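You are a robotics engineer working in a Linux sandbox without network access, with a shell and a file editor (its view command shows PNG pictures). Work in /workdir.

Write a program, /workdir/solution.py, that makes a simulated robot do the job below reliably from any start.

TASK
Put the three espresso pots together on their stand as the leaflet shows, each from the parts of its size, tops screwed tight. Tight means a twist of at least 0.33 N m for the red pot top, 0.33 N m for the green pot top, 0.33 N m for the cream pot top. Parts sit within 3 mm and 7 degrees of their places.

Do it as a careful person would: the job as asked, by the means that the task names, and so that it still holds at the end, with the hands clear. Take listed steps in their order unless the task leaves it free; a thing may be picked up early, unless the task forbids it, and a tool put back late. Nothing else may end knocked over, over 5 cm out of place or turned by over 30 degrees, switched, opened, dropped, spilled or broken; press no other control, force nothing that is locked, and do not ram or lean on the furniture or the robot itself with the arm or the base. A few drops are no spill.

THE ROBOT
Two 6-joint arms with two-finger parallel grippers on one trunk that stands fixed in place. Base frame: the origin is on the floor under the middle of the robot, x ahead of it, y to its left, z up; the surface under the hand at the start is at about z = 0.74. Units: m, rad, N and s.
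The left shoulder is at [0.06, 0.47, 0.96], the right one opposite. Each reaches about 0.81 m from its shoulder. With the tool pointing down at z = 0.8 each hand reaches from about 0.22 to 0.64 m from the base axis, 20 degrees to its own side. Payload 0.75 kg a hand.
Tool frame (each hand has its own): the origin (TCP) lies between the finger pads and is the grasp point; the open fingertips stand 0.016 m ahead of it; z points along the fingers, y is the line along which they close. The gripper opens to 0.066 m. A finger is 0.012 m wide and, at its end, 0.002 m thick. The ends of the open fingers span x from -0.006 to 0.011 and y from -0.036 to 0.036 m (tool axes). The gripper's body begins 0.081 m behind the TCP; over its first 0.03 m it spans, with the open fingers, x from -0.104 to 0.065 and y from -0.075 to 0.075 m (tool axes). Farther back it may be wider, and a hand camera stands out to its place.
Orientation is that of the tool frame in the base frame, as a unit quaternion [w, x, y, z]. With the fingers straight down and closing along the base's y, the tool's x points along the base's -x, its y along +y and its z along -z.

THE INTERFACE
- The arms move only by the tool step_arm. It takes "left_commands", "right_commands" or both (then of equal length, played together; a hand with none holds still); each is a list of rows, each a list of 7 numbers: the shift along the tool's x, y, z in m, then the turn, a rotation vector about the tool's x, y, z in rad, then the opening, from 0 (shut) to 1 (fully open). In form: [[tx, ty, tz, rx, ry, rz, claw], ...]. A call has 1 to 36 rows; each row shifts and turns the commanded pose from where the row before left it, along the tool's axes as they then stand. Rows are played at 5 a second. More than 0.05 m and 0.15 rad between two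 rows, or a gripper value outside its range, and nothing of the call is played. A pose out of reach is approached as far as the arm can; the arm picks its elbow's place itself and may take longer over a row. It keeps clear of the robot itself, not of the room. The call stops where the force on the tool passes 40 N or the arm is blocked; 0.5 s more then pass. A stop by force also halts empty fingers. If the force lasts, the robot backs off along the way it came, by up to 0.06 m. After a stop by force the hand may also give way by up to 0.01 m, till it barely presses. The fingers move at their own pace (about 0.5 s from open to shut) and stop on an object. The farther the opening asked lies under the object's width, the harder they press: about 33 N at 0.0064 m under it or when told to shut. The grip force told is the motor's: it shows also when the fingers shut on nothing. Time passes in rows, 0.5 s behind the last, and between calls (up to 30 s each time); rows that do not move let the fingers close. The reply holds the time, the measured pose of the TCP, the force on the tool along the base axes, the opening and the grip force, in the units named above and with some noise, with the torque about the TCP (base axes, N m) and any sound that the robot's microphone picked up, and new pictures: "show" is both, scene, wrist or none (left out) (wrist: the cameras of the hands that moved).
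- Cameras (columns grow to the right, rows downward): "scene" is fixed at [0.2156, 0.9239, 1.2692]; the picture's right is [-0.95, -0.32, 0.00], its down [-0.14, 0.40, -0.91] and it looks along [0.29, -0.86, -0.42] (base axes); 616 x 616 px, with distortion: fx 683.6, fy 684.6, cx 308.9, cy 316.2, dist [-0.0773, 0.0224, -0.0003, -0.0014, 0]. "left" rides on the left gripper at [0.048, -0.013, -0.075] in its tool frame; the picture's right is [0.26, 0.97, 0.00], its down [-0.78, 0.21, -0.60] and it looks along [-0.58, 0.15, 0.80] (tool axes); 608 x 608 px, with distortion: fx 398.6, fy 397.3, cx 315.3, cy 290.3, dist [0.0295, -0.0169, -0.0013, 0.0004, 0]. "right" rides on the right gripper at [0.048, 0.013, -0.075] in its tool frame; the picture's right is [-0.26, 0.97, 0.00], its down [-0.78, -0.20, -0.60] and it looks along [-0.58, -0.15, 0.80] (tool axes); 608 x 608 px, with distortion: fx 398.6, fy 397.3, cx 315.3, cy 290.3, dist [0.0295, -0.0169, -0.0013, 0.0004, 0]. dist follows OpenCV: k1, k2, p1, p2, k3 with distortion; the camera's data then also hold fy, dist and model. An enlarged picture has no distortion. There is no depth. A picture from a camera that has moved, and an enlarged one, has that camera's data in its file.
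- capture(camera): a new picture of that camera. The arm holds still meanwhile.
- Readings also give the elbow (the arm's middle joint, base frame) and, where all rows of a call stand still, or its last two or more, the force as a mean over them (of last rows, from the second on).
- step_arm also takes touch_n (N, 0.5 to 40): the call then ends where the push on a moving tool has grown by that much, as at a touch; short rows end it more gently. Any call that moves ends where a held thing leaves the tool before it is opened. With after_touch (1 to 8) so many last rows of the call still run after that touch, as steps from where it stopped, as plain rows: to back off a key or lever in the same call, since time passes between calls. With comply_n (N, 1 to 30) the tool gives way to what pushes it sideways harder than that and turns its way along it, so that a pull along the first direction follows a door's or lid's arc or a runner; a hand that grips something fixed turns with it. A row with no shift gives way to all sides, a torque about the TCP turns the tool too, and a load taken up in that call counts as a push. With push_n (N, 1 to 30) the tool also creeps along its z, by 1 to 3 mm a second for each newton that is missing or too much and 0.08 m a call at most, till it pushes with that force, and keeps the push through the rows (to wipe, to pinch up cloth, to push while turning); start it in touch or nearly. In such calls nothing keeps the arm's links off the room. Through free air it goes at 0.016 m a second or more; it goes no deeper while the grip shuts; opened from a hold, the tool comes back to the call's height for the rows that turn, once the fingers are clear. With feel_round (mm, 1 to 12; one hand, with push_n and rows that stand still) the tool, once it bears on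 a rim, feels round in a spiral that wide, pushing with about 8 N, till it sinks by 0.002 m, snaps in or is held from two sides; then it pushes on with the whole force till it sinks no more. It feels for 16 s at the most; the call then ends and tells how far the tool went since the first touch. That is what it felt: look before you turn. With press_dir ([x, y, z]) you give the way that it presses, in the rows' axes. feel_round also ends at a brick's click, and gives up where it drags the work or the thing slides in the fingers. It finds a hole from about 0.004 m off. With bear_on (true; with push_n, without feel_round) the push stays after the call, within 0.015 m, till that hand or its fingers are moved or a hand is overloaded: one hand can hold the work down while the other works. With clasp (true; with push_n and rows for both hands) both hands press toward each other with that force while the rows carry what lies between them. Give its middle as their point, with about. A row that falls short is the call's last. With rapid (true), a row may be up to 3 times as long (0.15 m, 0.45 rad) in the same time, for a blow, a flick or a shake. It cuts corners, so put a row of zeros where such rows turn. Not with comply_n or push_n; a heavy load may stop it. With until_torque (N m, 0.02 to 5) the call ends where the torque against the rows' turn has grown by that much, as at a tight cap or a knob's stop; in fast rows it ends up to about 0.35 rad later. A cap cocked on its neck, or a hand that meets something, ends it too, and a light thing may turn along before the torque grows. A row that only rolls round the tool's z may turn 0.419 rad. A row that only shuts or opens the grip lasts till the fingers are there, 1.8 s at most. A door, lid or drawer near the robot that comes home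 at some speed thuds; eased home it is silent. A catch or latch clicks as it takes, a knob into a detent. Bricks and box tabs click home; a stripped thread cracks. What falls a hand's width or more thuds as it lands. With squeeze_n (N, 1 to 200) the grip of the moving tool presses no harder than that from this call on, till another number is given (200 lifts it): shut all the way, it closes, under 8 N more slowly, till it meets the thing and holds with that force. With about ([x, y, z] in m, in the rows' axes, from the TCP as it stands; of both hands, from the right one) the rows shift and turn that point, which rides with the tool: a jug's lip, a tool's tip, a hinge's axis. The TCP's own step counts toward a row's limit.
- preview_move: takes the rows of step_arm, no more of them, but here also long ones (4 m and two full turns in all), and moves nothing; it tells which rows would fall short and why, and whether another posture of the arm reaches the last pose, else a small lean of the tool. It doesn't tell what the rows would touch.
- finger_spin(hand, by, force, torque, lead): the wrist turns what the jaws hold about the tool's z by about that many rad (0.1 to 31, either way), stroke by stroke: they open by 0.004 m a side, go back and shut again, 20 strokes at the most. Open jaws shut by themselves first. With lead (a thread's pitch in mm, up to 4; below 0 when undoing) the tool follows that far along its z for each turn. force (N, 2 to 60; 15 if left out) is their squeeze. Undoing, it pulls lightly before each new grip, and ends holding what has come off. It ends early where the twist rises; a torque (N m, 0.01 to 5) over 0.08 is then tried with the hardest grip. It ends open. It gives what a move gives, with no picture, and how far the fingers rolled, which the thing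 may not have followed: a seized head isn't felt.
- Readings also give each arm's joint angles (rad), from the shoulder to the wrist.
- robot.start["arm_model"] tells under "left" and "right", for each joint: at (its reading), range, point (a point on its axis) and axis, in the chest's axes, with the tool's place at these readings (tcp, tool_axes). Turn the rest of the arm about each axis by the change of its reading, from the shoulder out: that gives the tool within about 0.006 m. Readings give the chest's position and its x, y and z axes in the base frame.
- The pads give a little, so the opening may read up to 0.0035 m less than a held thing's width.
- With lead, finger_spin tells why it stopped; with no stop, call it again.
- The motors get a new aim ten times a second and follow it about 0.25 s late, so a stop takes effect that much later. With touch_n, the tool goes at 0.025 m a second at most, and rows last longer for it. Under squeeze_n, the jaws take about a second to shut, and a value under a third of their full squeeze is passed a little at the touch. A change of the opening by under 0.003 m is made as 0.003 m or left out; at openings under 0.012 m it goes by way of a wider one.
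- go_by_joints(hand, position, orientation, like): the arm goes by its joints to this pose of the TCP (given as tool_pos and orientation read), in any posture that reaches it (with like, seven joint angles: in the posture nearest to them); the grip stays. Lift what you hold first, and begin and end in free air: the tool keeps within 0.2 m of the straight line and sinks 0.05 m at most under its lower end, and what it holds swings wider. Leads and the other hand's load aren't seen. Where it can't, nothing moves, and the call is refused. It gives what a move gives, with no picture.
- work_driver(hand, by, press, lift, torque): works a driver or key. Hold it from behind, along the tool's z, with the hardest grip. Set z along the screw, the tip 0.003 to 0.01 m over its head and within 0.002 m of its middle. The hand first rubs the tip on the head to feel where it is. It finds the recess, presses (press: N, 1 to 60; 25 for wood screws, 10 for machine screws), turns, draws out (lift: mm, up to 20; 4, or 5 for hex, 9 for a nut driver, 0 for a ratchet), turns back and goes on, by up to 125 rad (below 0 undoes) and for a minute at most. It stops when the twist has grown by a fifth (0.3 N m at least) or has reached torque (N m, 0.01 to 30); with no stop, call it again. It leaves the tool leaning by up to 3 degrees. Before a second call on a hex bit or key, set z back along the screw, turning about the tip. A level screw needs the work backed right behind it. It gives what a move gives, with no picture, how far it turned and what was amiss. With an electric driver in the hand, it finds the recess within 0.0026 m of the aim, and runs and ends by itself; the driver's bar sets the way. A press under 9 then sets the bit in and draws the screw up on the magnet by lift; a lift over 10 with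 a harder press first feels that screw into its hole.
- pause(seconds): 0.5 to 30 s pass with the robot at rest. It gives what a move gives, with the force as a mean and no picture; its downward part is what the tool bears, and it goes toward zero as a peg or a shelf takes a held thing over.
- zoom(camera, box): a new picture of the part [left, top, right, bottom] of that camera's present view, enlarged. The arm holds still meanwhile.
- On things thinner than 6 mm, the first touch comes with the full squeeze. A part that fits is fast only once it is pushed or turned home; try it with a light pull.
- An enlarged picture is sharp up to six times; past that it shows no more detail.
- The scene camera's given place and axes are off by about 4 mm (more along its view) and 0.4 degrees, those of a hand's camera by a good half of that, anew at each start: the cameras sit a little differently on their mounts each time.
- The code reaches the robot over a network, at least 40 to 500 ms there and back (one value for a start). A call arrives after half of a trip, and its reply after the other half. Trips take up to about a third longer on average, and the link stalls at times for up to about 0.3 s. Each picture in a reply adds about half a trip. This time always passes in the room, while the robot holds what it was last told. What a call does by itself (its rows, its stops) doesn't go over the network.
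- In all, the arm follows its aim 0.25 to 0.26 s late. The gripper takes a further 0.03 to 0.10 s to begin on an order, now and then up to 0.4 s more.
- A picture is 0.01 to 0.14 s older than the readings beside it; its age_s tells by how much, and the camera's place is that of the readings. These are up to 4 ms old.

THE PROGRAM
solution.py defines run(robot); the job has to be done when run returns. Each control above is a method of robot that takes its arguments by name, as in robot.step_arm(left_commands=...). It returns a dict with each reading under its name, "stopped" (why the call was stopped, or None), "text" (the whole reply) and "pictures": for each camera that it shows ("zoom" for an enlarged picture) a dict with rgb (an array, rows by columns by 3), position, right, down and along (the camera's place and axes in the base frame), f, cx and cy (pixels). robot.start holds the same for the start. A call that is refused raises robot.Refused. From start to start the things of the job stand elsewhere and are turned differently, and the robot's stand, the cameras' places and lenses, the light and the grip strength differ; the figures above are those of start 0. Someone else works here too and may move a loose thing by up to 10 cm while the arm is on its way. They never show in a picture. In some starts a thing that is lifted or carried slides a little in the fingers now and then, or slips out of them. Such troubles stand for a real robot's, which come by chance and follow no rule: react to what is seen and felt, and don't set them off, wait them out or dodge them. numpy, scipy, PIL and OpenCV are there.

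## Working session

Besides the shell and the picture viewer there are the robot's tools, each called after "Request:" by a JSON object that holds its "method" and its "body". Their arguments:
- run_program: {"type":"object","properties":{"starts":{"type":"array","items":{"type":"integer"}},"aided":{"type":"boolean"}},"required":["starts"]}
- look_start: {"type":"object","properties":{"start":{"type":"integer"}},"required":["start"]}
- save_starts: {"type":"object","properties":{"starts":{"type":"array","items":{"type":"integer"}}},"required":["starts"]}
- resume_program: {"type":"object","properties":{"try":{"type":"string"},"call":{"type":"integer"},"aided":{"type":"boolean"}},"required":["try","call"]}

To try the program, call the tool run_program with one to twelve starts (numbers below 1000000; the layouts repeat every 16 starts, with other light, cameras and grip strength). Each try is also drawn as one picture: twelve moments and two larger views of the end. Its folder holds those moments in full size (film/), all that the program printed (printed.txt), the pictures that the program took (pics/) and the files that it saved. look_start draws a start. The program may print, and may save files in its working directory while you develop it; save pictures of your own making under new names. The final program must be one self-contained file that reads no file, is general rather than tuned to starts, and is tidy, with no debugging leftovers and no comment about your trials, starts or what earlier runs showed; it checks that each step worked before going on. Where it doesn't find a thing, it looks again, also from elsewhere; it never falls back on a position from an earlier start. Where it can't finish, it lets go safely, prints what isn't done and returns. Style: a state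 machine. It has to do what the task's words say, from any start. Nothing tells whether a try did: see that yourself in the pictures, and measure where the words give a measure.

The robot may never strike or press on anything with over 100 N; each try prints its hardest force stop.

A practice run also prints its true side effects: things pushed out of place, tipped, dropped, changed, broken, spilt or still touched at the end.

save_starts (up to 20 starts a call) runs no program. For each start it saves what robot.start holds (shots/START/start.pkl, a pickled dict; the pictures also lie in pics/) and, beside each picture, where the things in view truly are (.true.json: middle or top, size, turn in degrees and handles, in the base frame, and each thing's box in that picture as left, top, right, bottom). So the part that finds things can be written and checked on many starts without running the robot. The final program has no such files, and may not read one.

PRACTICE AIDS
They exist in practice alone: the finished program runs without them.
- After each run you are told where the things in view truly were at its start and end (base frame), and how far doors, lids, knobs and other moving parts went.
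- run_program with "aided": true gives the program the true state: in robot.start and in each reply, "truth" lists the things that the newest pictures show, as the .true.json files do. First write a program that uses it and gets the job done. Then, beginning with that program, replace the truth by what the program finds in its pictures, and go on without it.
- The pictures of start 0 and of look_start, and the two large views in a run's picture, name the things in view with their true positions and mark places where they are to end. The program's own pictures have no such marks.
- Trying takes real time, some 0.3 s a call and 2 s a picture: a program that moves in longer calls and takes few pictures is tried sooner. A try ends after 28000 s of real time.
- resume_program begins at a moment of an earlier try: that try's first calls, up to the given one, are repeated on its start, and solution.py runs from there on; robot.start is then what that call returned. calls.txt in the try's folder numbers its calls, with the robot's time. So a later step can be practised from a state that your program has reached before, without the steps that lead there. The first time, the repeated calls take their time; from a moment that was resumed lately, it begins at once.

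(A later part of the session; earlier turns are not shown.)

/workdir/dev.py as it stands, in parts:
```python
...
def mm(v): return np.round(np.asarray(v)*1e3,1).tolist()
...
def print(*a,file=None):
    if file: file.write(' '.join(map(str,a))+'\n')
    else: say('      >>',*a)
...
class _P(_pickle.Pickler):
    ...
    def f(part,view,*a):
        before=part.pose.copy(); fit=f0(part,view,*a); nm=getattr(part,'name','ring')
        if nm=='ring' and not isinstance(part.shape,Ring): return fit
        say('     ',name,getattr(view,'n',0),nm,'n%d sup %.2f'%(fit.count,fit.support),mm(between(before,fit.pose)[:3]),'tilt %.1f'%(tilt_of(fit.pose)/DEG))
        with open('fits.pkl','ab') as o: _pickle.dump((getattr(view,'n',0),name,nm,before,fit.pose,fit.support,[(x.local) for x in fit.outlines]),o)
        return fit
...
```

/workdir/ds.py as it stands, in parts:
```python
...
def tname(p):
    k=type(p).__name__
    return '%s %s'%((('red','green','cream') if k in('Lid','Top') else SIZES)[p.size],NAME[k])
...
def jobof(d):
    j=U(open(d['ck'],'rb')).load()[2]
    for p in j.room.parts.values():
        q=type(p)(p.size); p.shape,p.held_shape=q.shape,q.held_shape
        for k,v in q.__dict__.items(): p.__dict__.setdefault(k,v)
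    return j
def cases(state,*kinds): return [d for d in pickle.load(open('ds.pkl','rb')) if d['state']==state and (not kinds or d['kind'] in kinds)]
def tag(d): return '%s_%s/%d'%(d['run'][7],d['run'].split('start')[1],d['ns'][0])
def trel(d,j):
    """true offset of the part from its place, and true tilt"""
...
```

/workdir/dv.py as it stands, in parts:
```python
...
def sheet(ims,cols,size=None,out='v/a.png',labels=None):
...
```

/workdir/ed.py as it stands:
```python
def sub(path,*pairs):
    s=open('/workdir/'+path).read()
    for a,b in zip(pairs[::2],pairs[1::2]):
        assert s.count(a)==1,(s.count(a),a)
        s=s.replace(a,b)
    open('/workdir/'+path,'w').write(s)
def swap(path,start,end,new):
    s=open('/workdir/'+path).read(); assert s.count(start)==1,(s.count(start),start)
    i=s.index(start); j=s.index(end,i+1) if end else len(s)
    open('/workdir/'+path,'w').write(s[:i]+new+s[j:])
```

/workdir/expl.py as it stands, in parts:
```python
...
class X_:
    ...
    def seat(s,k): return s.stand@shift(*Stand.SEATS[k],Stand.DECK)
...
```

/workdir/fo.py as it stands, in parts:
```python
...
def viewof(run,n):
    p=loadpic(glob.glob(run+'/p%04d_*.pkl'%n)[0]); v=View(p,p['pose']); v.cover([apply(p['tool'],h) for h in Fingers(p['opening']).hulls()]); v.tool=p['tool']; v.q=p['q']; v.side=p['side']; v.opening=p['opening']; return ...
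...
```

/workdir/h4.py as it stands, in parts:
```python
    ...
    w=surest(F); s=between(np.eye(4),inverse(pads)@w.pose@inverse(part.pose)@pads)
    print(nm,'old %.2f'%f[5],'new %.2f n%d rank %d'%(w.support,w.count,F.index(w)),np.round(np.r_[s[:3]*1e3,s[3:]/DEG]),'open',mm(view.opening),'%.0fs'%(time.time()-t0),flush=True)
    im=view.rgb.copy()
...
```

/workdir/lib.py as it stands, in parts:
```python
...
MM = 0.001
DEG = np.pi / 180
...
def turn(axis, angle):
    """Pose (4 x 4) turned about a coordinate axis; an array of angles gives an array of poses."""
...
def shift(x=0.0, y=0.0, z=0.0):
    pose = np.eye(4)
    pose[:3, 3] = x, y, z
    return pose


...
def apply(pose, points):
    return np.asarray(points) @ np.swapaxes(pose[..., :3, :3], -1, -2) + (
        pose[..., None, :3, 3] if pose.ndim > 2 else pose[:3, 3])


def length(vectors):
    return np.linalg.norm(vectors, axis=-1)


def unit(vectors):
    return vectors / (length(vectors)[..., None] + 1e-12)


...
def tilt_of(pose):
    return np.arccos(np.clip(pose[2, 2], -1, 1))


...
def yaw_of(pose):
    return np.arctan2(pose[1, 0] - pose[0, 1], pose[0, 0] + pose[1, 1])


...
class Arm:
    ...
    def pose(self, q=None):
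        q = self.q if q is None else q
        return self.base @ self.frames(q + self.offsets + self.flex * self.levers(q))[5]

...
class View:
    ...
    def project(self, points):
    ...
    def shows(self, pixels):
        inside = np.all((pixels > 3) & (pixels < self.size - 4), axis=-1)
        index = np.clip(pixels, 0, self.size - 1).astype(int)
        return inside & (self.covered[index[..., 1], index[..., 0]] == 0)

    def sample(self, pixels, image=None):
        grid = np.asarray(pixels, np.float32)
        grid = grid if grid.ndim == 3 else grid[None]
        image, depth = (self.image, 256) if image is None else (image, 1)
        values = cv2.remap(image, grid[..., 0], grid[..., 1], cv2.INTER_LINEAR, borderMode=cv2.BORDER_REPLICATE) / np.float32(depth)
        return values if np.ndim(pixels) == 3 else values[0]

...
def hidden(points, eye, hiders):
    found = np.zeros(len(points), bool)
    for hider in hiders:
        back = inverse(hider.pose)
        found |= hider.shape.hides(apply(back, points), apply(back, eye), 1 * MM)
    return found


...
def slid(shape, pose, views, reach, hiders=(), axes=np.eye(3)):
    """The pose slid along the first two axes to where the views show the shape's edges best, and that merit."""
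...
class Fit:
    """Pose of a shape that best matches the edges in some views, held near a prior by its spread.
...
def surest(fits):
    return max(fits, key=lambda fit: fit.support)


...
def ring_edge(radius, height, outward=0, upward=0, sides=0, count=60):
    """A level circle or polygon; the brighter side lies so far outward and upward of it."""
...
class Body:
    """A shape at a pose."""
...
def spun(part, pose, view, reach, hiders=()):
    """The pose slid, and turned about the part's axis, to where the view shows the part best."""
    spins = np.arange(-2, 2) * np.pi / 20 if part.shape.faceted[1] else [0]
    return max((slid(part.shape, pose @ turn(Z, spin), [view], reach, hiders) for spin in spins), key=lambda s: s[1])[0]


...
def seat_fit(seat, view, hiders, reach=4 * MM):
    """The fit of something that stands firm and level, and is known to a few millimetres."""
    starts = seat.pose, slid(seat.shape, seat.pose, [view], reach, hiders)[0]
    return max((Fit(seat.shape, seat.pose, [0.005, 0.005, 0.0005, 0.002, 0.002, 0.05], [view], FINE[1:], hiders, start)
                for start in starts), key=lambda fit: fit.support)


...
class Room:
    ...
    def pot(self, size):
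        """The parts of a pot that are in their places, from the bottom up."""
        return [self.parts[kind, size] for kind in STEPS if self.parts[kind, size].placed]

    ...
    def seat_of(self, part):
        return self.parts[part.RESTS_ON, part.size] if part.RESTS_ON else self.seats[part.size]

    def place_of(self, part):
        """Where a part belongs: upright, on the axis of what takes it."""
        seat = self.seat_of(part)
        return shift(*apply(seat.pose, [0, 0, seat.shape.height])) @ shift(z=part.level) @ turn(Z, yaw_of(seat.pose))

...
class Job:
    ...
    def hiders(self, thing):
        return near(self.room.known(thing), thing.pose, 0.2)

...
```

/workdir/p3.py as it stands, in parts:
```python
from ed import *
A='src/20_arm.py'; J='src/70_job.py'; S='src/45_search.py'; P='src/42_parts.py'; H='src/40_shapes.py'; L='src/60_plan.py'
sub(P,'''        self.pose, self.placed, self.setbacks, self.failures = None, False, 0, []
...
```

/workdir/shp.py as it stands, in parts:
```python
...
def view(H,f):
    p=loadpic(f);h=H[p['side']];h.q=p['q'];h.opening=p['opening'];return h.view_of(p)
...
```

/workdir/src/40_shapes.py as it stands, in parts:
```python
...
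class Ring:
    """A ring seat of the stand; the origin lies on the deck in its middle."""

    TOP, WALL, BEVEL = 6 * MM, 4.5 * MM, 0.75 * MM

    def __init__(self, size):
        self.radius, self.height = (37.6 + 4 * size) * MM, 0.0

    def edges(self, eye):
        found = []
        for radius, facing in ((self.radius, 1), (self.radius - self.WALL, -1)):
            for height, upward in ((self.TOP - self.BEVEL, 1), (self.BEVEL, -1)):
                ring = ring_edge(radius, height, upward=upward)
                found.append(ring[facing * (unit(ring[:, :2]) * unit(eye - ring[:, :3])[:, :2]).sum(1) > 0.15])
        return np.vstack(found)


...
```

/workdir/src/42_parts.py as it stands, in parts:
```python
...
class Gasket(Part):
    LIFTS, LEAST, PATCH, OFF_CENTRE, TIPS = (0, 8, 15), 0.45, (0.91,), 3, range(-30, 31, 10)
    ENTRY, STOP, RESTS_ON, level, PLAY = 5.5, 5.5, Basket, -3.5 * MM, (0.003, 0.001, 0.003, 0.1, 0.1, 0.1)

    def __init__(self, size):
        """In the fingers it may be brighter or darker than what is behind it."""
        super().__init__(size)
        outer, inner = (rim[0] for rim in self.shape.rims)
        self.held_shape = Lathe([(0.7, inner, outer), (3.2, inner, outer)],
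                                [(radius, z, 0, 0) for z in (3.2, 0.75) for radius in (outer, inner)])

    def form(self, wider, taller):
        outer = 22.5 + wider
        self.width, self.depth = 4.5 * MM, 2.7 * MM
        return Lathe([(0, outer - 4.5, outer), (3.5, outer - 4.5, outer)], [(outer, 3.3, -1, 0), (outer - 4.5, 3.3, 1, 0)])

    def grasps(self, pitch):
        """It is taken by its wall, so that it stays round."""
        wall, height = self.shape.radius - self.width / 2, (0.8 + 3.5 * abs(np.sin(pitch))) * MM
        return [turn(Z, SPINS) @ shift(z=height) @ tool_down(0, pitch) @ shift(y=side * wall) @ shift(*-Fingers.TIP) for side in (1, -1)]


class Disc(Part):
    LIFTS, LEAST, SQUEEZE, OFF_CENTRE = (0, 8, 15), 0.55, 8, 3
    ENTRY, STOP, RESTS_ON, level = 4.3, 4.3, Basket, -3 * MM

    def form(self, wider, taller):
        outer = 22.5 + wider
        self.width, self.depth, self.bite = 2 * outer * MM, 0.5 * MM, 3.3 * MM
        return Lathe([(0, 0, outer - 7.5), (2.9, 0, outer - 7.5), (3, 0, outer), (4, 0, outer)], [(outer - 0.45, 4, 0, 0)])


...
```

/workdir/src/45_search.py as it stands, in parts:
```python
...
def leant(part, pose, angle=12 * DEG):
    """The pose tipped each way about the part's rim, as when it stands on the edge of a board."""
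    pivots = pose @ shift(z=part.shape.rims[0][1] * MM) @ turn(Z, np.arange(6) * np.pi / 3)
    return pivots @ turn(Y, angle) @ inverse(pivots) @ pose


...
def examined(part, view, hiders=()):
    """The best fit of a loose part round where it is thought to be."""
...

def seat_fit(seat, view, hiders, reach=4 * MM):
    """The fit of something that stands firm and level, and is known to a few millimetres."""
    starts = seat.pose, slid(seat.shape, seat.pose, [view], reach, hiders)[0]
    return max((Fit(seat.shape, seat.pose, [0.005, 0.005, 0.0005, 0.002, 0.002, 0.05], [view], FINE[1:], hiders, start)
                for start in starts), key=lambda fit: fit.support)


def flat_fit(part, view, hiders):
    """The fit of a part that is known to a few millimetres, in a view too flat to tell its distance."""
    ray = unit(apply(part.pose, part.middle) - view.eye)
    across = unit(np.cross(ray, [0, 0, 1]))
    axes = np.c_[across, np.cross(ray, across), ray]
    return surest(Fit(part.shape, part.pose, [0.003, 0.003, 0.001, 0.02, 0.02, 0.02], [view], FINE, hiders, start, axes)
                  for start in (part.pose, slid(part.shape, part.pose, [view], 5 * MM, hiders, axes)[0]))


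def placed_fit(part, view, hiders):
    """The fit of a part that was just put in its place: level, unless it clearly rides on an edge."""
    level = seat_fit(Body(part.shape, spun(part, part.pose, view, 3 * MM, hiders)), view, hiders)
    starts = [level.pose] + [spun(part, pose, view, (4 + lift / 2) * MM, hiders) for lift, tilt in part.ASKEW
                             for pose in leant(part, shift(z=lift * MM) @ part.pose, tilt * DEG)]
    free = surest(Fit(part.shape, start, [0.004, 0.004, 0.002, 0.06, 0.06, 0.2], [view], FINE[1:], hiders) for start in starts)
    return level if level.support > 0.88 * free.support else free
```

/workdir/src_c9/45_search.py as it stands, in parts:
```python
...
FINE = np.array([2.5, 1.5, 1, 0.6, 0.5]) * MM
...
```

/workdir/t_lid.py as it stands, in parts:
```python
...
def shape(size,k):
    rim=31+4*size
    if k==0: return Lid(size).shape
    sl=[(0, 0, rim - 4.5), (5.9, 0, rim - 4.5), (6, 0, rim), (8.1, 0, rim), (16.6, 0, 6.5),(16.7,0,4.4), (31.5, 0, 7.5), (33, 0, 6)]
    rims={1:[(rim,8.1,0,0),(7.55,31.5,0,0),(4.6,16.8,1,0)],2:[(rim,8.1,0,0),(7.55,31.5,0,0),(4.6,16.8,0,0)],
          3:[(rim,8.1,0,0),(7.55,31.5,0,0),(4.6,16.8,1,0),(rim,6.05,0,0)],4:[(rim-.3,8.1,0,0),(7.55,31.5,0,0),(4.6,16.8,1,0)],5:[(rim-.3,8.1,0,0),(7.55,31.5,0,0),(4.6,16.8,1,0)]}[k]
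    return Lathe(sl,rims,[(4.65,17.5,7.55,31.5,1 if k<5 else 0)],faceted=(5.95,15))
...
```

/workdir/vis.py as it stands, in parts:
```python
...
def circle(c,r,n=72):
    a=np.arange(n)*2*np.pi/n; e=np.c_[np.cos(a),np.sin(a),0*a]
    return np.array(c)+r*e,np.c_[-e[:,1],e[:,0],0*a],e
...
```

```bash
cd /workdir; cat > s1.py <<'E'
from ds import *
def seats(*kinds):
    for d in cases('carry',*kinds)+cases('sight',*kinds):
        F=[f for f in d['fits'] if f[1]=='seat_fit']
        if F: yield d,F[0]
if __name__=='__main__':
  for kind in('Boiler','Basket','Gasket','Disc','Top','Lid'):
    H=list(seats(kind)); s=np.array([f[5] for d,f in H])
    print(kind,len(H),np.round(np.percentile(s,[0,5,10,25,50,75,100]),2))
    print('   ',*['%s_%s/%d%s:%.2f'%(d['run'][7],d['run'].split('start')[1],f[0],d['state'][0],f[5]) for d,f in sorted(H,key=lambda h:(h[0]['run'],h[1][0])) if f[5]<.42])
E
python3 s1.py
```

```text
Boiler 92 [0.46 0.57 0.6  0.64 0.68 0.72 0.8 ]
   
Basket 92 [0.   0.   0.05 0.38 0.44 0.48 0.58]
    3_35/252c:0.39 3_36/255c:0.37 3_36/385c:0.07 3_36/391c:0.08 3_36/397c:0.08 3_36/403c:0.05 3_37/207c:0.41 3_38/258c:0.41 3_38/317c:0.41 3_39/316c:0.36 3_39/472c:0.39 3_40/389c:0.41 3_41/275c:0.42 3_42/274c:0.40 9_69/239c:0.40 9_71/266c:0.35 9_72/259c:0.42 9_73/207c:0.39 9_73/230c:0.35 9_75/273c:0.00 9_75/279c:0.00 9_75/285c:0.00 9_75/291c:0.00 9_75/297c:0.00 9_75/303c:0.00 9_75/309c:0.00 9_75/315c:0.00 9_75/321c:0.00 9_75/345c:0.26 9_75/351c:0.25 9_75/357c:0.26 9_75/363c:0.25 9_75/369c:0.32 9_75/375c:0.26 9_76/206c:0.40 9_76/295c:0.41
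Gasket 64 [0.08 0.14 0.45 0.56 0.67 0.74 0.84]
    9_69/488c:0.08 9_69/494c:0.09 9_69/500c:0.14 9_69/506c:0.10 9_69/512c:0.16 9_77/339c:0.40
Disc 67 [0.07 0.1  0.33 0.62 0.72 0.78 0.85]
    3_41/817c:0.34 3_41/823c:0.32 9_69/563c:0.27 9_69/633c:0.12 9_69/639c:0.07 9_69/645c:0.10 9_69/651c:0.10 9_69/657c:0.09 9_77/435c:0.39
Top 107 [0.   0.   0.   0.22 0.33 0.44 0.65]
    3_0/436c:0.20 3_0/442c:0.30 3_0/448c:0.27 3_0/454c:0.27 3_0/460c:0.31 3_0/466c:0.30 3_0/472c:0.25 3_0/478c:0.27 3_0/484c:0.32 3_0/517c:0.38 3_33/757c:0.23 3_35/1155c:0.00 3_35/1161c:0.00 3_35/1167c:0.00 3_35/1173c:0.00 3_35/1179c:0.00 3_35/1185c:0.00 3_35/1191c:0.00 3_35/1197c:0.00 3_35/1203c:0.00 3_36/681c:0.34 3_37/556c:0.42 3_38/663c:0.25 3_38/1014c:0.23 3_38/1020c:0.38 3_38/1289c:0.09 3_38/1295c:0.00 3_38/1301c:0.00 3_38/1307c:0.00 3_38/1313c:0.00 3_38/1319c:0.00 3_38/1325c:0.00 3_38/1331c:0.17 3_38/1337c:0.17 3_41/847c:0.22 3_41/853c:0.30 3_41/859c:0.28 3_41/865c:0.31 3_41/871c:0.33 3_41/877c:0.30 3_41/883c:0.27 3_41/889c:0.17 3_41/895c:0.25 3_42/567c:0.39 3_42/738c:0.35 3_42/744c:0.23 3_42/750c:0.09 3_42/756c:0.16 3_42/762c:0.00 3_42/768c:0.09 3_42/774c:0.09 3_42/780c:0.28 3_42/786c:0.09 9_70/629s:0.36 9_70/815s:0.34 9_70/821s:0.36 9_71/667s:0.38 9_72/495s:0.37 9_72/664s:0.38 9_73/583s:0.27 9_73/589s:0.25 9_73/595s:0.33 9_73/601s:0.31 9_73/820s:0.30 9_73/826s:0.35 9_73/832s:0.37 9_74/643s:0.38 9_75/468s:0.35 9_75/500s:0.34 9_76/634s:0.37 9_76/680s:0.28 9_76/686s:0.25 9_76/852s:0.28 9_76/858s:0.40 9_79/432s:0.38
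Lid 47 [0.6  0.63 0.64 0.67 0.73 0.77 0.82]
   
```

```bash
cd /workdir; cat > s2.py <<'E'
from s1 import *
ims=[];lab=[]
def draw(im,v,fit,col):
    for u in v.project(apply(fit.pose,fit.outlines[0].local)): cv2.circle(im,(int(u[0]*16),int(u[1]*16)),22,col,-1,cv2.LINE_AA,4)
for d,f in sorted(seats('Top'),key=lambda h:(h[0]['run'],h[1][0])):
    if d['state']!='sight': continue
    j=jobof(d); p=j.part; seat=j.room.seat_of(p); v=viewof(d['run'],f[0]); H=j.hiders(seat)
    old=seat_fit(seat,v,H)
    F=[seat_fit(Body(seat.shape,seat.pose@turn(Z,s*np.pi/30)),v,H) for s in range(-3,3)]
    new=surest(F); disc=j.room.parts[Disc,p.size]
    df=seat_fit(Body(disc.shape,shift(*(new.pose-seat.pose)[:3,3])@disc.pose),v,j.hiders(disc))
    el=np.arcsin(unit(v.eye-disc.pose[:3,3])[2])/DEG
    print(tag(d),'el%.0f'%el,'old %.2f n%d'%(old.support,old.count),mm((old.pose-seat.pose)[:3,3]),'new %.2f'%new.support,F.index(new)-3,mm((new.pose-seat.pose)[:3,3]),'disc %.2f'%df.support,mm((df.pose-new.pose)[:2,3]),'was',mm((disc.pose-seat.pose)[:2,3]))
    if f[5]<.36:
        im=v.rgb.copy(); draw(im,v,new,(255,0,255)); draw(im,v,df,(0,90,255)); ims.append(im); lab.append(tag(d)+' %.2f'%new.support)
sheet(ims[:12],4,375,labels=lab[:12])
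E
python3 s2.py
```

```text
8_51/772 el48 old 0.45 n112 [-2.4, -0.9, 0.2] new 0.45 0 [-2.4, -0.9, 0.2] disc 0.82 [1.7, 0.5] was [-1.1, -1.4]
8_57/510 el38 old 0.45 n76 [1.2, -0.0, 0.2] new 0.45 0 [1.2, -0.0, 0.2] disc 0.83 [1.4, -0.7] was [1.7, -0.3]
8_57/701 el34 old 0.46 n52 [-1.3, -0.9, 0.1] new 0.48 -2 [-1.3, -0.7, 0.1] disc 0.75 [2.5, -0.7] was [1.7, -0.5]
9_68/451 el28 old 0.43 n104 [0.2, 1.7, 0.2] new 0.43 0 [0.2, 1.7, 0.2] disc 0.40 [0.7, 0.3] was [1.7, 1.0]
9_68/615 el43 old 0.50 n121 [-1.1, 1.4, 0.1] new 0.50 0 [-1.1, 1.4, 0.1] disc 0.80 [1.9, 0.6] was [0.2, 1.8]
9_68/798 el37 old 0.47 n102 [-1.9, 3.0, 0.2] new 0.47 0 [-1.9, 3.0, 0.2] disc 0.70 [1.7, -0.7] was [0.5, 2.0]
9_69/674 el58 old 0.45 n103 [0.2, 0.2, 0.2] new 0.45 0 [0.2, 0.2, 0.2] disc 0.85 [1.6, 0.4] was [1.1, 1.0]
9_70/629 el41 old 0.36 n105 [-2.1, 0.6, 0.1] new 0.37 -1 [-2.2, 0.8, 0.1] disc 0.71 [3.6, -0.2] was [1.2, 1.8]
9_70/815 el37 old 0.31 n80 [-0.1, 0.1, 0.1] new 0.36 -1 [0.1, 0.0, 0.1] disc 0.71 [0.0, -0.7] was [0.9, -0.0]
9_70/821 el36 old 0.34 n60 [2.8, -1.3, 0.0] new 0.37 1 [-0.4, -1.0, 0.0] disc 0.64 [0.8, -0.2] was [0.9, -0.0]
9_71/667 el57 old 0.35 n104 [1.4, -0.4, 0.1] new 0.35 0 [1.4, -0.4, 0.1] disc 0.73 [0.4, 0.5] was [1.6, 0.2]
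9_71/802 el32 old 0.45 n101 [-1.0, 1.5, 0.2] new 0.45 0 [-1.0, 1.5, 0.2] disc 0.80 [2.2, -1.3] was [1.5, 0.3]
9_71/989 el32 old 0.62 n74 [-1.8, 0.3, 0.4] new 0.63 -2 [-1.8, 0.3, 0.4] disc 0.78 [2.6, -0.4] was [1.6, 0.4]
9_72/495 el31 old 0.37 n114 [-1.2, 1.1, 0.3] new 0.40 -1 [-1.3, 1.1, 0.3] disc 0.71 [0.5, -0.6] was [-2.2, 1.2]
9_72/664 el50 old 0.38 n120 [-0.8, 2.6, 0.3] new 0.43 -3 [-0.8, 2.6, 0.3] disc 0.82 [1.0, 0.4] was [0.1, 4.3]
9_72/845 el41 old 0.48 n128 [-2.9, 1.2, -0.2] new 0.48 2 [-2.4, 0.9, 0.1] disc 0.83 [1.0, -1.6] was [-0.1, 0.2]
9_73/583 el60 old 0.24 n109 [-1.8, -2.9, -0.0] new 0.35 -3 [-0.9, -2.5, 0.1] disc 0.43 [1.1, 0.3] was [0.1, -0.3]
9_73/589 el59 old 0.22 n108 [-1.4, -2.3, 0.0] new 0.32 -3 [-1.5, -2.2, 0.1] disc 0.70 [1.0, 0.3] was [0.1, -0.3]
9_73/595 el55 old 0.30 n128 [-1.8, -1.5, 0.1] new 0.43 -3 [-1.8, -1.5, 0.1] disc 0.65 [2.4, 1.5] was [0.1, -0.3]
9_73/601 el36 old 0.34 n110 [0.5, 1.6, 0.0] new 0.34 0 [0.5, 1.6, 0.0] disc 0.72 [0.7, -0.6] was [0.0, 1.9]
9_73/607 el38 old 0.43 n87 [-0.0, 1.6, 0.1] new 0.43 0 [-0.0, 1.6, 0.1] disc 0.63 [0.9, -0.8] was [0.0, 1.9]
9_73/651 el32 old 0.55 n70 [-0.4, 0.1, 0.1] new 0.57 -3 [-0.4, 0.1, 0.1] disc 0.80 [3.0, -0.2] was [2.0, -0.2]
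9_73/820 el59 old 0.29 n125 [-3.0, -0.8, 0.0] new 0.37 -3 [-3.0, -0.8, 0.0] disc 0.66 [2.2, 1.3] was [0.1, -0.3]
9_73/826 el52 old 0.33 n133 [-2.9, -0.3, 0.0] new 0.45 -2 [-3.0, -0.2, 0.0] disc 0.79 [2.2, 2.1] was [0.1, -0.3]
9_73/832 el59 old 0.30 n129 [-2.1, -0.3, -0.1] new 0.44 -3 [-3.0, -0.6, 0.0] disc 0.62 [2.2, 2.2] was [0.1, -0.3]
9_74/433 el44 old 0.46 n131 [-1.2, -0.1, 0.3] new 0.46 0 [-1.2, -0.1, 0.3] disc 0.70 [1.0, -1.5] was [-0.5, -0.0]
9_74/643 el31 old 0.36 n86 [1.1, 0.2, -0.0] new 0.42 -1 [0.9, 1.3, 0.2] disc 0.61 [3.1, -1.4] was [2.9, 1.8]
9_74/775 el42 old 0.46 n102 [-0.6, -0.5, 0.1] new 0.46 0 [-0.6, -0.5, 0.1] disc 0.77 [1.7, 0.6] was [1.1, 1.0]
9_75/468 el58 old 0.32 n119 [-2.1, 1.0, 0.0] new 0.40 2 [-2.0, 1.1, 0.0] disc 0.77 [1.6, -2.2] was [0.4, -0.3]
9_75/500 el33 old 0.33 n44 [-0.5, 0.7, 0.0] new 0.42 2 [-0.2, 1.5, -0.0] disc 0.69 [-0.1, -0.9] was [0.4, -0.3]
9_76/452 el47 old 0.49 n136 [-2.8, 1.4, 0.2] new 0.49 0 [-2.8, 1.4, 0.2] disc 0.46 [0.2, -0.8] was [-1.1, 0.7]
9_76/462 el47 old 0.41 n110 [0.2, -0.0, -0.1] new 0.46 1 [-0.0, 0.2, 0.2] disc 0.50 [-1.8, 1.2] was [-1.1, 0.7]
9_76/634 el31 old 0.36 n61 [1.1, 0.4, 0.0] new 0.40 2 [1.1, 0.3, 0.0] disc 0.46 [-5.0, 3.6] was [-1.8, -0.5]
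9_76/680 el54 old 0.26 n92 [0.5, 1.6, 0.0] new 0.26 0 [0.5, 1.6, 0.0] disc 0.20 [-5.3, -5.4] was [-1.8, -0.5]
9_76/686 el56 old 0.24 n90 [1.7, -0.1, 0.0] new 0.33 -1 [0.6, 0.6, 0.0] disc 0.21 [-6.4, -4.3] was [-1.8, -0.5]
9_76/693 el32 old 0.50 n74 [-2.4, 0.4, 0.1] new 0.52 -2 [-2.3, 0.6, 0.1] disc 0.36 [1.5, -0.6] was [0.6, 0.4]
9_76/852 el61 old 0.28 n88 [-0.0, -0.5, 0.0] new 0.31 -2 [1.1, 1.8, 0.0] disc 0.25 [-7.3, -4.6] was [-1.8, -0.5]
9_76/858 el61 old 0.33 n83 [0.6, 1.8, 0.0] new 0.37 -1 [0.3, 0.9, 0.0] disc 0.17 [-6.3, -2.7] was [-1.8, -0.5]
9_77/504 el40 old 0.48 n125 [0.2, 1.0, -0.0] new 0.48 0 [0.2, 1.0, -0.0] disc 0.76 [1.0, -1.2] was [0.7, 0.4]
9_77/639 el40 old 0.49 n121 [-2.2, 1.1, -0.0] new 0.49 0 [-2.2, 1.1, -0.0] disc 0.82 [1.3, -2.7] was [-0.8, -0.6]
9_78/373 el39 old 0.49 n129 [-0.2, 0.3, 0.2] new 0.49 0 [-0.2, 0.3, 0.2] disc 0.80 [0.9, -2.6] was [0.8, 0.0]
9_78/566 el59 old 0.42 n96 [-0.1, 0.1, 0.1] new 0.42 0 [-0.1, 0.1, 0.1] disc 0.83 [0.4, 0.4] was [0.8, 0.8]
9_78/698 el41 old 0.47 n82 [-1.8, 0.2, 0.1] new 0.54 1 [-1.8, 0.2, 0.1] disc 0.76 [1.7, 0.8] was [0.3, 0.9]
9_79/432 el48 old 0.45 n121 [-0.1, 1.3, 0.2] new 0.45 0 [-0.1, 1.3, 0.2] disc 0.56 [2.4, -0.5] was [0.6, 2.6]
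9_79/563 el50 old 0.42 n108 [0.4, -1.6, 0.1] new 0.42 0 [0.4, -1.6, 0.1] disc 0.72 [1.5, -0.3] was [1.6, -0.5]
```

View /workdir/v/a.png

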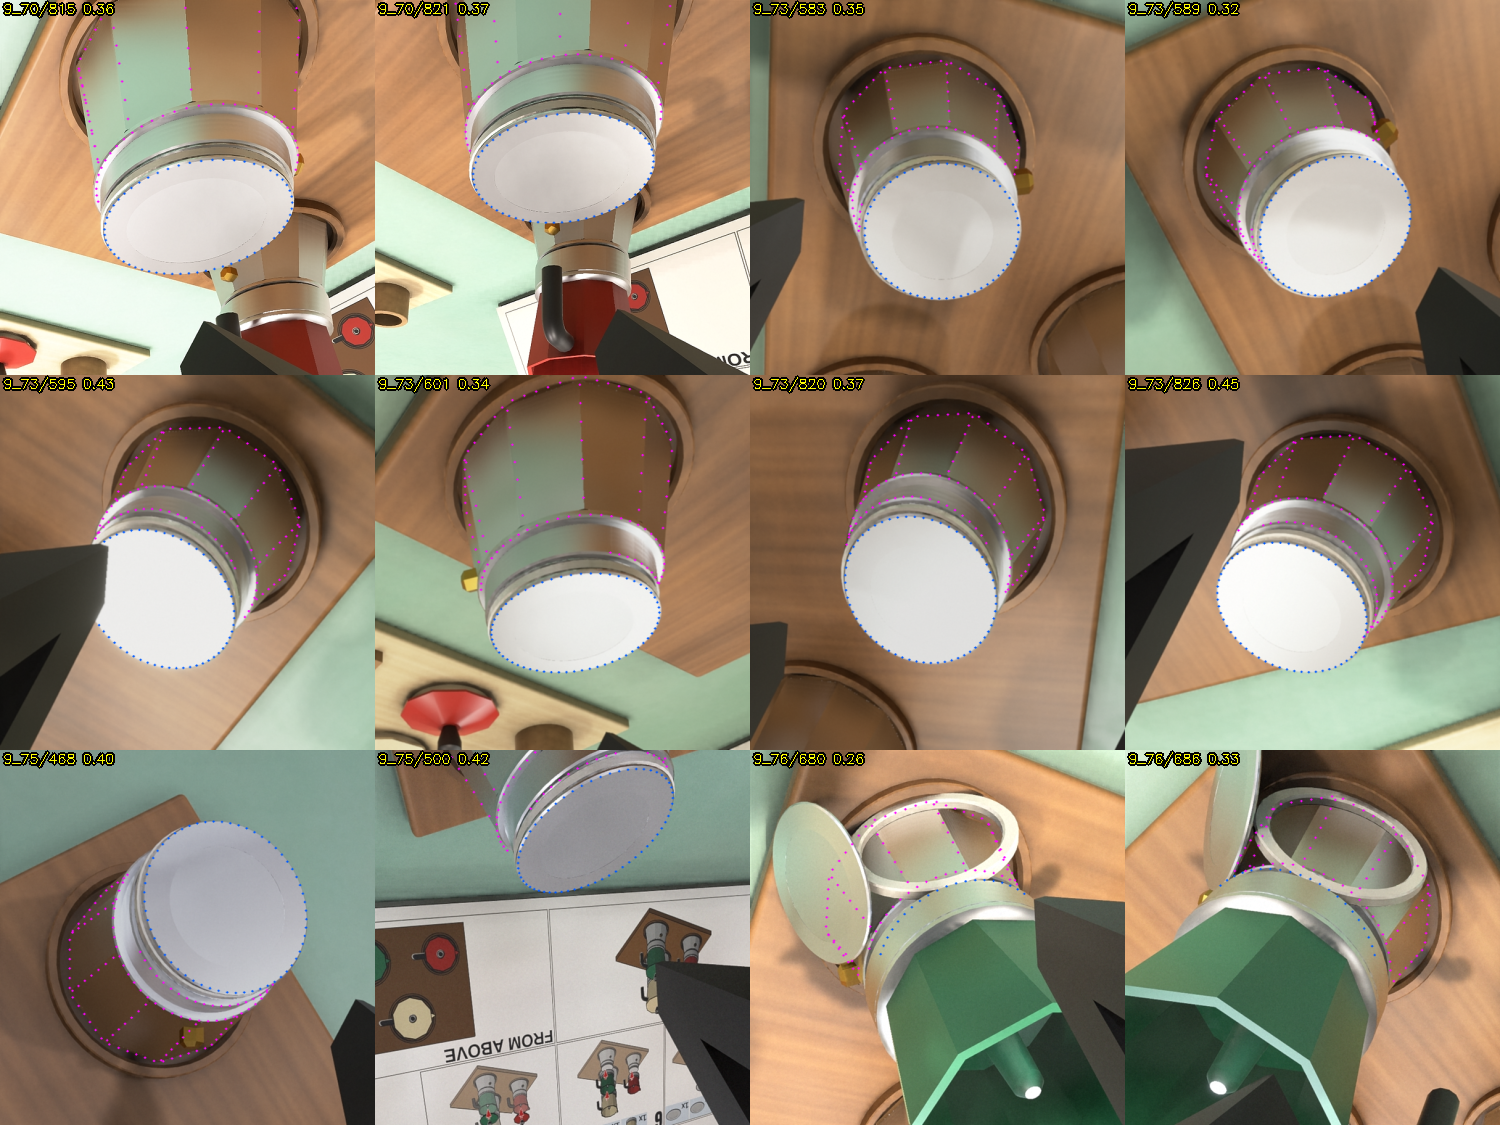

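```bash
cd /workdir; python3 - <<'E'
from ed import *
sub('src/42_parts.py','5.5, 5.5, Basket, -3.5 * MM,','5.5, 5.5, Basket, -3 * MM,','4.3, 4.3, Basket, -3 * MM','4.3, 4.3, Basket, -2.4 * MM')
E
./build.sh dev.py; cat > s3.py <<'E'
from s1 import *
def pics(kind):
    """(d, picture number) where the pot has `kind` topmost"""
    for d in cases('verify',kind):
        j=jobof(d); e,t=trel(d,j)
        if e is not None and length(e[:2])<3 and e[2]<1.6 and t<=2: yield d,j,d['ns'][0]
    nxt={'Boiler':'Basket','Basket':'Gasket','Gasket':'Disc','Disc':'Top'}[kind]
    for d,f in seats(nxt):
        if f[5]>.34 and (nxt!='Top' or d['state']=='sight'): yield d,jobof(d),f[0]
def rough(part,pose,view):
    grid=np.array([ring_edge(part.shape.radius*s,part.shape.height,count=48)[:,:3] for s in np.linspace(.1,.85,14)])
    px=view.project(apply(pose,grid.reshape(-1,3))); L=np.log(view.sample(px).mean(1)+10).reshape(14,48); ok=view.shows(px).reshape(14,48)
    return ok,L
test=globals()[sys.argv[1]]
for kind in sys.argv[2:]:
    out=[]
    for d,j,n in pics(kind):
        size=j.part.size; v=viewof(d['run'],n); P=j.room.parts; p=P[test,size]
        if kind=='Boiler':
            if j.part is P[Boiler,size]: j.part.pose=j.room.place_of(j.part)
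            P[Basket,size].pose=j.room.place_of(P[Basket,size])
        elif j.part is P[Basket,size]: j.part.pose=j.room.place_of(j.part)
        load=j.hand.load if d['state']=='carry' else None
        H=[Body(load.shape,v.tool@j.hand.load_pose)] if load else []
        p.pose=j.room.place_of(p)
        f=seat_fit(Body(p.shape,spun(p,p.pose,v,4*MM,H)),v,H)
        ok,L=rough(p,f.pose,v); pts=apply(f.pose,np.array([ring_edge(p.shape.radius*s,p.shape.height,count=48)[:,:3] for s in np.linspace(.1,.85,14)]).reshape(-1,3))
        ok&=~hidden(pts,v.eye,H).reshape(14,48)
        g=np.abs(np.diff(L,axis=0))[ok[1:]&ok[:-1]]
        out.append((f.support,np.percentile(g,85) if len(g) else -1,tag(d)+d['state'][0],f.count))
    s=np.array([o[:2] for o in out]); print(kind,len(out),'sup',np.round(np.percentile(s[:,0],[0,2,10,50,90,98,100]),2),'rough',np.round(np.percentile(s[:,1],[0,2,10,50,90,98,100]),3))
    pos=kind==sys.argv[1]
    print('   ',['%s %.2f n%d'%(o[2],o[0],o[3]) for o in sorted(out,reverse=not pos)[:8]])
    if test is Disc: print('   ',['%s %.3f'%(o[2],o[1]) for o in sorted(out,key=lambda o:o[1],reverse=pos)[:8]])
E
(python3 s3.py Gasket Gasket Basket Boiler > /tmp/o1 & python3 s3.py Disc Disc Gasket Basket > /tmp/o2; wait); cat /tmp/o1 /tmp/o2
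```

```text
Gasket 117 sup [0.13 0.26 0.37 0.69 0.77 0.79 0.8 ] rough [0.183 0.275 0.361 0.574 0.785 0.884 0.953]
    ['3_38/495c 0.13 n120', '3_0/384c 0.24 n107', '3_35/580c 0.25 n95', '9_74/377c 0.27 n116', '3_37/380c 0.28 n120', '9_73/568c 0.29 n94', '8_57/498c 0.29 n120', '3_38/568c 0.30 n106']
Basket 120 sup [0.1  0.14 0.18 0.23 0.28 0.33 0.37] rough [0.129 0.142 0.252 0.535 0.763 0.828 0.886]
    ['9_72/244v 0.37 n120', '9_74/222v 0.34 n120', '9_74/258c 0.34 n120', '9_79/246c 0.33 n120', '8_51/436c 0.31 n120', '3_41/290v 0.31 n120', '9_74/201v 0.30 n120', '9_74/298c 0.29 n120']
Boiler 151 sup [0.06 0.09 0.16 0.43 0.56 0.6  0.63] rough [0.09  0.134 0.175 0.277 0.396 0.471 0.622]
    ['9_74/233c 0.63 n101', '9_68/284c 0.62 n112', '9_78/225c 0.62 n96', '8_57/265c 0.60 n105', '8_51/227c 0.59 n120', '9_76/294c 0.59 n89', '9_77/213c 0.58 n114', '9_71/103v 0.58 n120']
Disc 91 sup [0.23 0.39 0.52 0.77 0.83 0.84 0.84] rough [0.001 0.002 0.004 0.014 0.025 0.116 0.617]
    ['9_76/858s 0.23 n54', '9_68/451s 0.36 n60', '9_70/597v 0.40 n60', '3_34/487v 0.42 n60', '3_38/520v 0.44 n60', '9_76/634s 0.48 n60', '3_41/836v 0.49 n60', '9_76/462s 0.49 n27']
    ['9_72/845s 0.617', '9_76/634s 0.305', '9_76/858s 0.069', '3_36/482v 0.038', '3_34/462v 0.034', '3_36/516v 0.033', '9_77/446v 0.026', '3_38/630v 0.026']
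Gasket 117 sup [0.28 0.29 0.39 0.65 0.77 0.79 0.81] rough [0.219 0.253 0.345 0.58  0.854 0.927 0.957]
    ['9_77/349v 0.81 n60', '3_0/348v 0.81 n56', '9_72/356v 0.79 n60', '3_42/541c 0.79 n42', '9_69/568c 0.79 n60', '3_0/407c 0.79 n41', '3_42/488v 0.78 n60', '3_36/460v 0.78 n60']
    ['9_73/461v 0.219', '3_37/407c 0.244', '3_35/556c 0.246', '9_69/450v 0.268', '9_71/452v 0.271', '9_73/400v 0.280', '9_73/568c 0.303', '3_37/370v 0.320']
Basket 120 sup [0.18 0.18 0.23 0.39 0.63 0.75 0.77] rough [0.104 0.119 0.222 0.546 0.749 0.839 0.869]
    ['9_74/201v 0.77 n60', '9_74/222v 0.76 n60', '9_78/242c 0.75 n60', '3_38/279v 0.74 n60', '9_74/298c 0.72 n60', '3_41/290v 0.72 n60', '9_78/269c 0.68 n56', '9_78/195v 0.68 n60']
    ['3_36/370v 0.104', '9_72/244v 0.116', '8_51/195v 0.118', '3_33/263v 0.119', '3_38/340v 0.127', '3_37/221v 0.130', '9_71/250v 0.137', '3_33/278c 0.137']
```

```bash
cd /workdir; python3 - <<'E'
from ed import *
swap('src/45_search.py','def seat_fit(','def flat_fit(','''def seat_fit(seat, view, hiders, reach=4 * MM):
    """The fit of something that stands firm and level, and is known to a few millimetres. It may have been turned."""
    fits = []
    for spin in np.arange(-3, 3) * np.pi / 30 if seat.shape.faceted[1] else [0]:
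        pose = seat.pose @ turn(Z, spin)
        fits += [Fit(seat.shape, pose, [0.005, 0.005, 0.0005, 0.002, 0.002, 0.05], [view], FINE[1:], hiders, start)
                 for start in (pose, slid(seat.shape, pose, [view], reach, hiders)[0])]
    return surest(fits)


''')
swap('src/45_search.py','def placed_fit(',None,'''def placed_fit(part, view, hiders):
    """The fit of a part that was put in its place: level, unless it clearly rides on an edge or lies astray."""
    level = seat_fit(Body(part.shape, spun(part, part.pose, view, 3 * MM, hiders)), view, hiders)
    starts = [level.pose] + [spun(part, pose, view, (4 + lift / 2) * MM, hiders) for lift, tilt in part.ASKEW
                             for pose in leant(part, shift(z=lift * MM) @ part.pose, tilt * DEG)]
    free = surest(Fit(part.shape, start, [0.004, 0.004, 0.002, 0.06, 0.06, 0.2], [view], FINE[1:], hiders) for start in starts)
    fit = level if level.support > 0.88 * free.support else free
    astray = examined(part, view, hiders) if fit.support < part.CLEAR else fit
    return astray if astray.support > fit.support + 0.08 else fit
''')
sub('src/40_shapes.py','''    TOP, WALL, BEVEL = 6 * MM, 4.5 * MM, 0.75 * MM
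''','''    TOP, WALL, BEVEL = 6 * MM, 4.5 * MM, 0.75 * MM
    faceted = 0, 0
''')
E
./build.sh dev.py; cat > v2.py <<'E'
from ds import *
for kind in sys.argv[1:]:
  E=[]
  for d in cases('verify',kind):
    j=jobof(d); e,t=trel(d,j); p=j.part; room=j.room
    if e is None: continue
    for q in room.pot(p.size)[2:]: q.pose=room.place_of(q)
    v=viewof(d['run'],d['ns'][0]); place=room.place_of(p); p.pose=shift(*place[:3,3])@turn(Z,yaw_of(p.pose))
    f=placed_fit(p,v,j.hiders(p)); p.pose=f.pose; m=(f.pose-place)[:3,3]*1e3
    ref=room.parts[Basket if kind=='Gasket' else Boiler,p.size]
    s=seat_fit(ref,v,j.hiders(ref),6*MM); m2=m-(s.pose-ref.pose)[:3,3]*1e3
    if kind=='Disc': e[:2]=(d['T'][tname(p)][0]-d['T'][tname(ref)][0])[:2]*1e3
    el=np.arcsin(unit(v.eye-place[:3,3])[2])/DEG
    good=length(e[:2])<3 and e[2]<1.2 and t<=2
    if length(e)<6: E.append((length(m[:2]-e[:2]),length(m2[:2]-e[:2]),s.support))
    said=f.support>p.LEAST-.05 and length(m2[:2])<p.OFF_CENTRE and m[2]<2 and tilt_of(f.pose)<2.7*DEG
    if good!=said or length(e)>5 or s.support<.3 or f.support<.5: print(tag(d),'s%d'%p.size,'el%2.0f'%el,'T %5.1f %5.1f t%-3d'%(length(e[:2]),e[2],t),'F %4.1f>%4.1f %5.1f t%.1f sup %.2f seat %.2f'%(length(m[:2]),length(m2[:2]),m[2],tilt_of(f.pose)/DEG,f.support,s.support),'' if good==said else 'FALSE+' if said else 'false-','' if good else 'bad',flush=True)
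  print(kind,np.round(np.percentile(E,[2,10,50,90,98],axis=0).T,2))
E
(python3 v2.py Gasket > /tmp/o1 & python3 v2.py Disc > /tmp/o2; wait); cat /tmp/o1 /tmp/o2
```

```text
3_0/348 s1 el62 T   1.0   0.2 t0   F  0.1> 0.7  -0.7 t0.0 sup 0.77 seat 0.28  
3_33/353 s2 el50 T   2.2   2.2 t4   F  0.5> 1.0   0.9 t1.3 sup 0.58 seat 0.75 FALSE+ bad
3_34/337 s1 el53 T   1.0   1.2 t3   F  0.8> 0.7   0.3 t4.7 sup 0.65 seat 0.28  bad
3_34/384 s2 el33 T   1.4   1.2 t3   F  0.7> 0.9   0.5 t2.4 sup 0.63 seat 0.52 FALSE+ bad
3_37/370 s2 el35 T   1.0   1.2 t2   F  0.6> 1.9   1.4 t2.4 sup 0.66 seat 0.82 FALSE+ bad
3_38/404 s0 el41 T   1.0   0.2 t0   F  0.6> 0.8  -0.5 t0.0 sup 0.40 seat 0.42  
8_51/449 s2 el50 T   1.0   6.2 t8   F  0.7> 1.7   5.7 t6.1 sup 0.56 seat 0.53  bad
8_51/462 s2 el49 T   0.0   6.2 t7   F  2.3> 1.3   5.9 t5.7 sup 0.51 seat 0.58  bad
8_51/474 s2 el46 T   4.5   6.2 t8   F  6.6> 5.3   5.7 t9.6 sup 0.58 seat 0.57  bad
9_68/362 s2 el50 T   1.0   1.2 t2   F  0.1> 0.9   1.7 t2.4 sup 0.67 seat 0.82 FALSE+ bad
9_69/390 s1 el56 T   1.4   1.2 t3   F  0.7> 1.6   1.5 t2.3 sup 0.61 seat 0.56 FALSE+ bad
9_69/476 s2 el60 T  26.4 -52.8 t145 F  6.1> 3.2   2.6 t0.3 sup 0.47 seat 0.14  bad
9_70/387 s1 el34 T   7.1   1.2 t9   F  6.1> 6.5   1.9 t7.5 sup 0.49 seat 0.75  bad
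9_70/395 s1 el26 T   6.3   1.2 t10  F  8.0> 7.6   1.4 t10.0 sup 0.64 seat 0.78  bad
9_70/447 s2 el50 T   0.0   1.2 t3   F  2.6> 1.6   1.2 t2.3 sup 0.77 seat 0.76 FALSE+ bad
9_72/303 s0 el59 T   1.0   0.2 t0   F  0.8> 1.1   2.3 t0.3 sup 0.80 seat 0.66 false- 
9_73/452 s2 el37 T   1.0   1.2 t3   F  0.2> 0.9   1.6 t2.7 sup 0.60 seat 0.83 FALSE+ bad
9_77/271 s0 el40 T   8.1   1.2 t14  F  2.4> 3.1  -4.8 t9.0 sup 0.54 seat 0.48  bad
9_77/298 s0 el77 T  17.7  -6.8 t56  F  2.6> 2.8   1.6 t3.2 sup 0.44 seat 0.13  bad
9_77/313 s0 el58 T  12.1  -0.8 t29  F  4.3> 1.3  -4.2 t0.1 sup 0.66 seat 0.22 FALSE+ bad
9_77/327 s0 el54 T  12.0  -0.8 t30  F  4.3> 1.0  -2.5 t1.1 sup 0.47 seat 0.21 FALSE+ bad
9_78/281 s1 el68 T   1.4   0.2 t0   F  1.3> 2.3   0.2 t0.0 sup 0.79 seat 0.23  
Gasket [[0.24 0.38 1.11 2.47 3.23]
 [0.22 0.51 1.32 2.07 2.8 ]
 [0.28 0.38 0.76 0.84 0.85]]
3_0/371 s0 el55 T  10.3   3.4 t4   F  9.9> 9.7   3.4 t6.3 sup 0.74 seat 0.48  bad
3_33/446 s1 el45 T   6.0   3.4 t3   F  4.9> 5.2   2.5 t2.7 sup 0.81 seat 0.47  bad
3_33/499 s2 el28 T   0.0   0.4 t0   F  0.3> 4.6  -0.5 t0.0 sup 0.69 seat 0.73 false- 
3_34/412 s0 el60 T   1.0   0.4 t0   F  3.4> 2.6   3.3 t2.2 sup 0.66 seat 0.39 false- 
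3_34/487 s2 el39 T   2.0   1.4 t1   F  1.4> 2.7   0.6 t0.7 sup 0.63 seat 0.66 FALSE+ bad
3_35/570 s1 el45 T  12.6   3.4 t3   F 12.2>12.3   2.4 t2.7 sup 0.75 seat 0.60  bad
3_35/616 s2 el55 T   3.2   1.4 t2   F  2.0> 2.2   1.3 t1.1 sup 0.74 seat 0.50 FALSE+ bad
3_36/482 s0 el59 T   1.0   0.4 t0   F  2.9> 2.3   2.6 t4.1 sup 0.76 seat 0.38 false- 
3_37/397 s0 el39 T   1.0   0.4 t0   F  0.8> 3.1  -0.3 t0.0 sup 0.78 seat 0.45 false- 
3_37/424 s2 el23 T   2.2   0.4 t0   F  2.8> 4.2   0.1 t0.0 sup 0.72 seat 0.58 false- 
3_42/550 s1 el61 T   2.0   0.4 t0   F  1.1> 1.6   1.7 t5.6 sup 0.73 seat 0.41 false- 
8_51/770 s0 el43 T   2.2   0.4 t0   F  0.2> 3.3   0.7 t0.0 sup 0.80 seat 0.44 false- 
9_69/589 s1 el50 T  65.3 -44.6 t44  F  3.1> 3.3  -1.5 t0.4 sup 0.72 seat 0.37  bad
9_69/604 s1 el63 T  65.8 -46.6 t38  F  3.6> 2.7  -0.4 t0.0 sup 0.61 seat 0.44 FALSE+ bad
9_72/433 s2 el49 T   4.1   3.4 t2   F  3.8> 5.5   3.3 t1.6 sup 0.81 seat 0.46  bad
9_72/492 s2 el44 T   2.2   2.4 t180 F  0.4> 2.1   0.5 t0.0 sup 0.84 seat 0.31 FALSE+ bad
9_76/423 s1 el55 T  43.3 -37.6 t68  F  1.4> 1.7  -1.4 t1.7 sup 0.67 seat 0.33 FALSE+ bad
9_78/320 s0 el56 T   5.0   2.4 t5   F  4.5> 4.6   1.4 t5.1 sup 0.82 seat 0.50  bad
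Disc [[0.27 0.45 1.27 2.36 3.4 ]
 [0.29 0.56 1.18 2.64 3.44]
 [0.33 0.37 0.47 0.6  0.69]]
```

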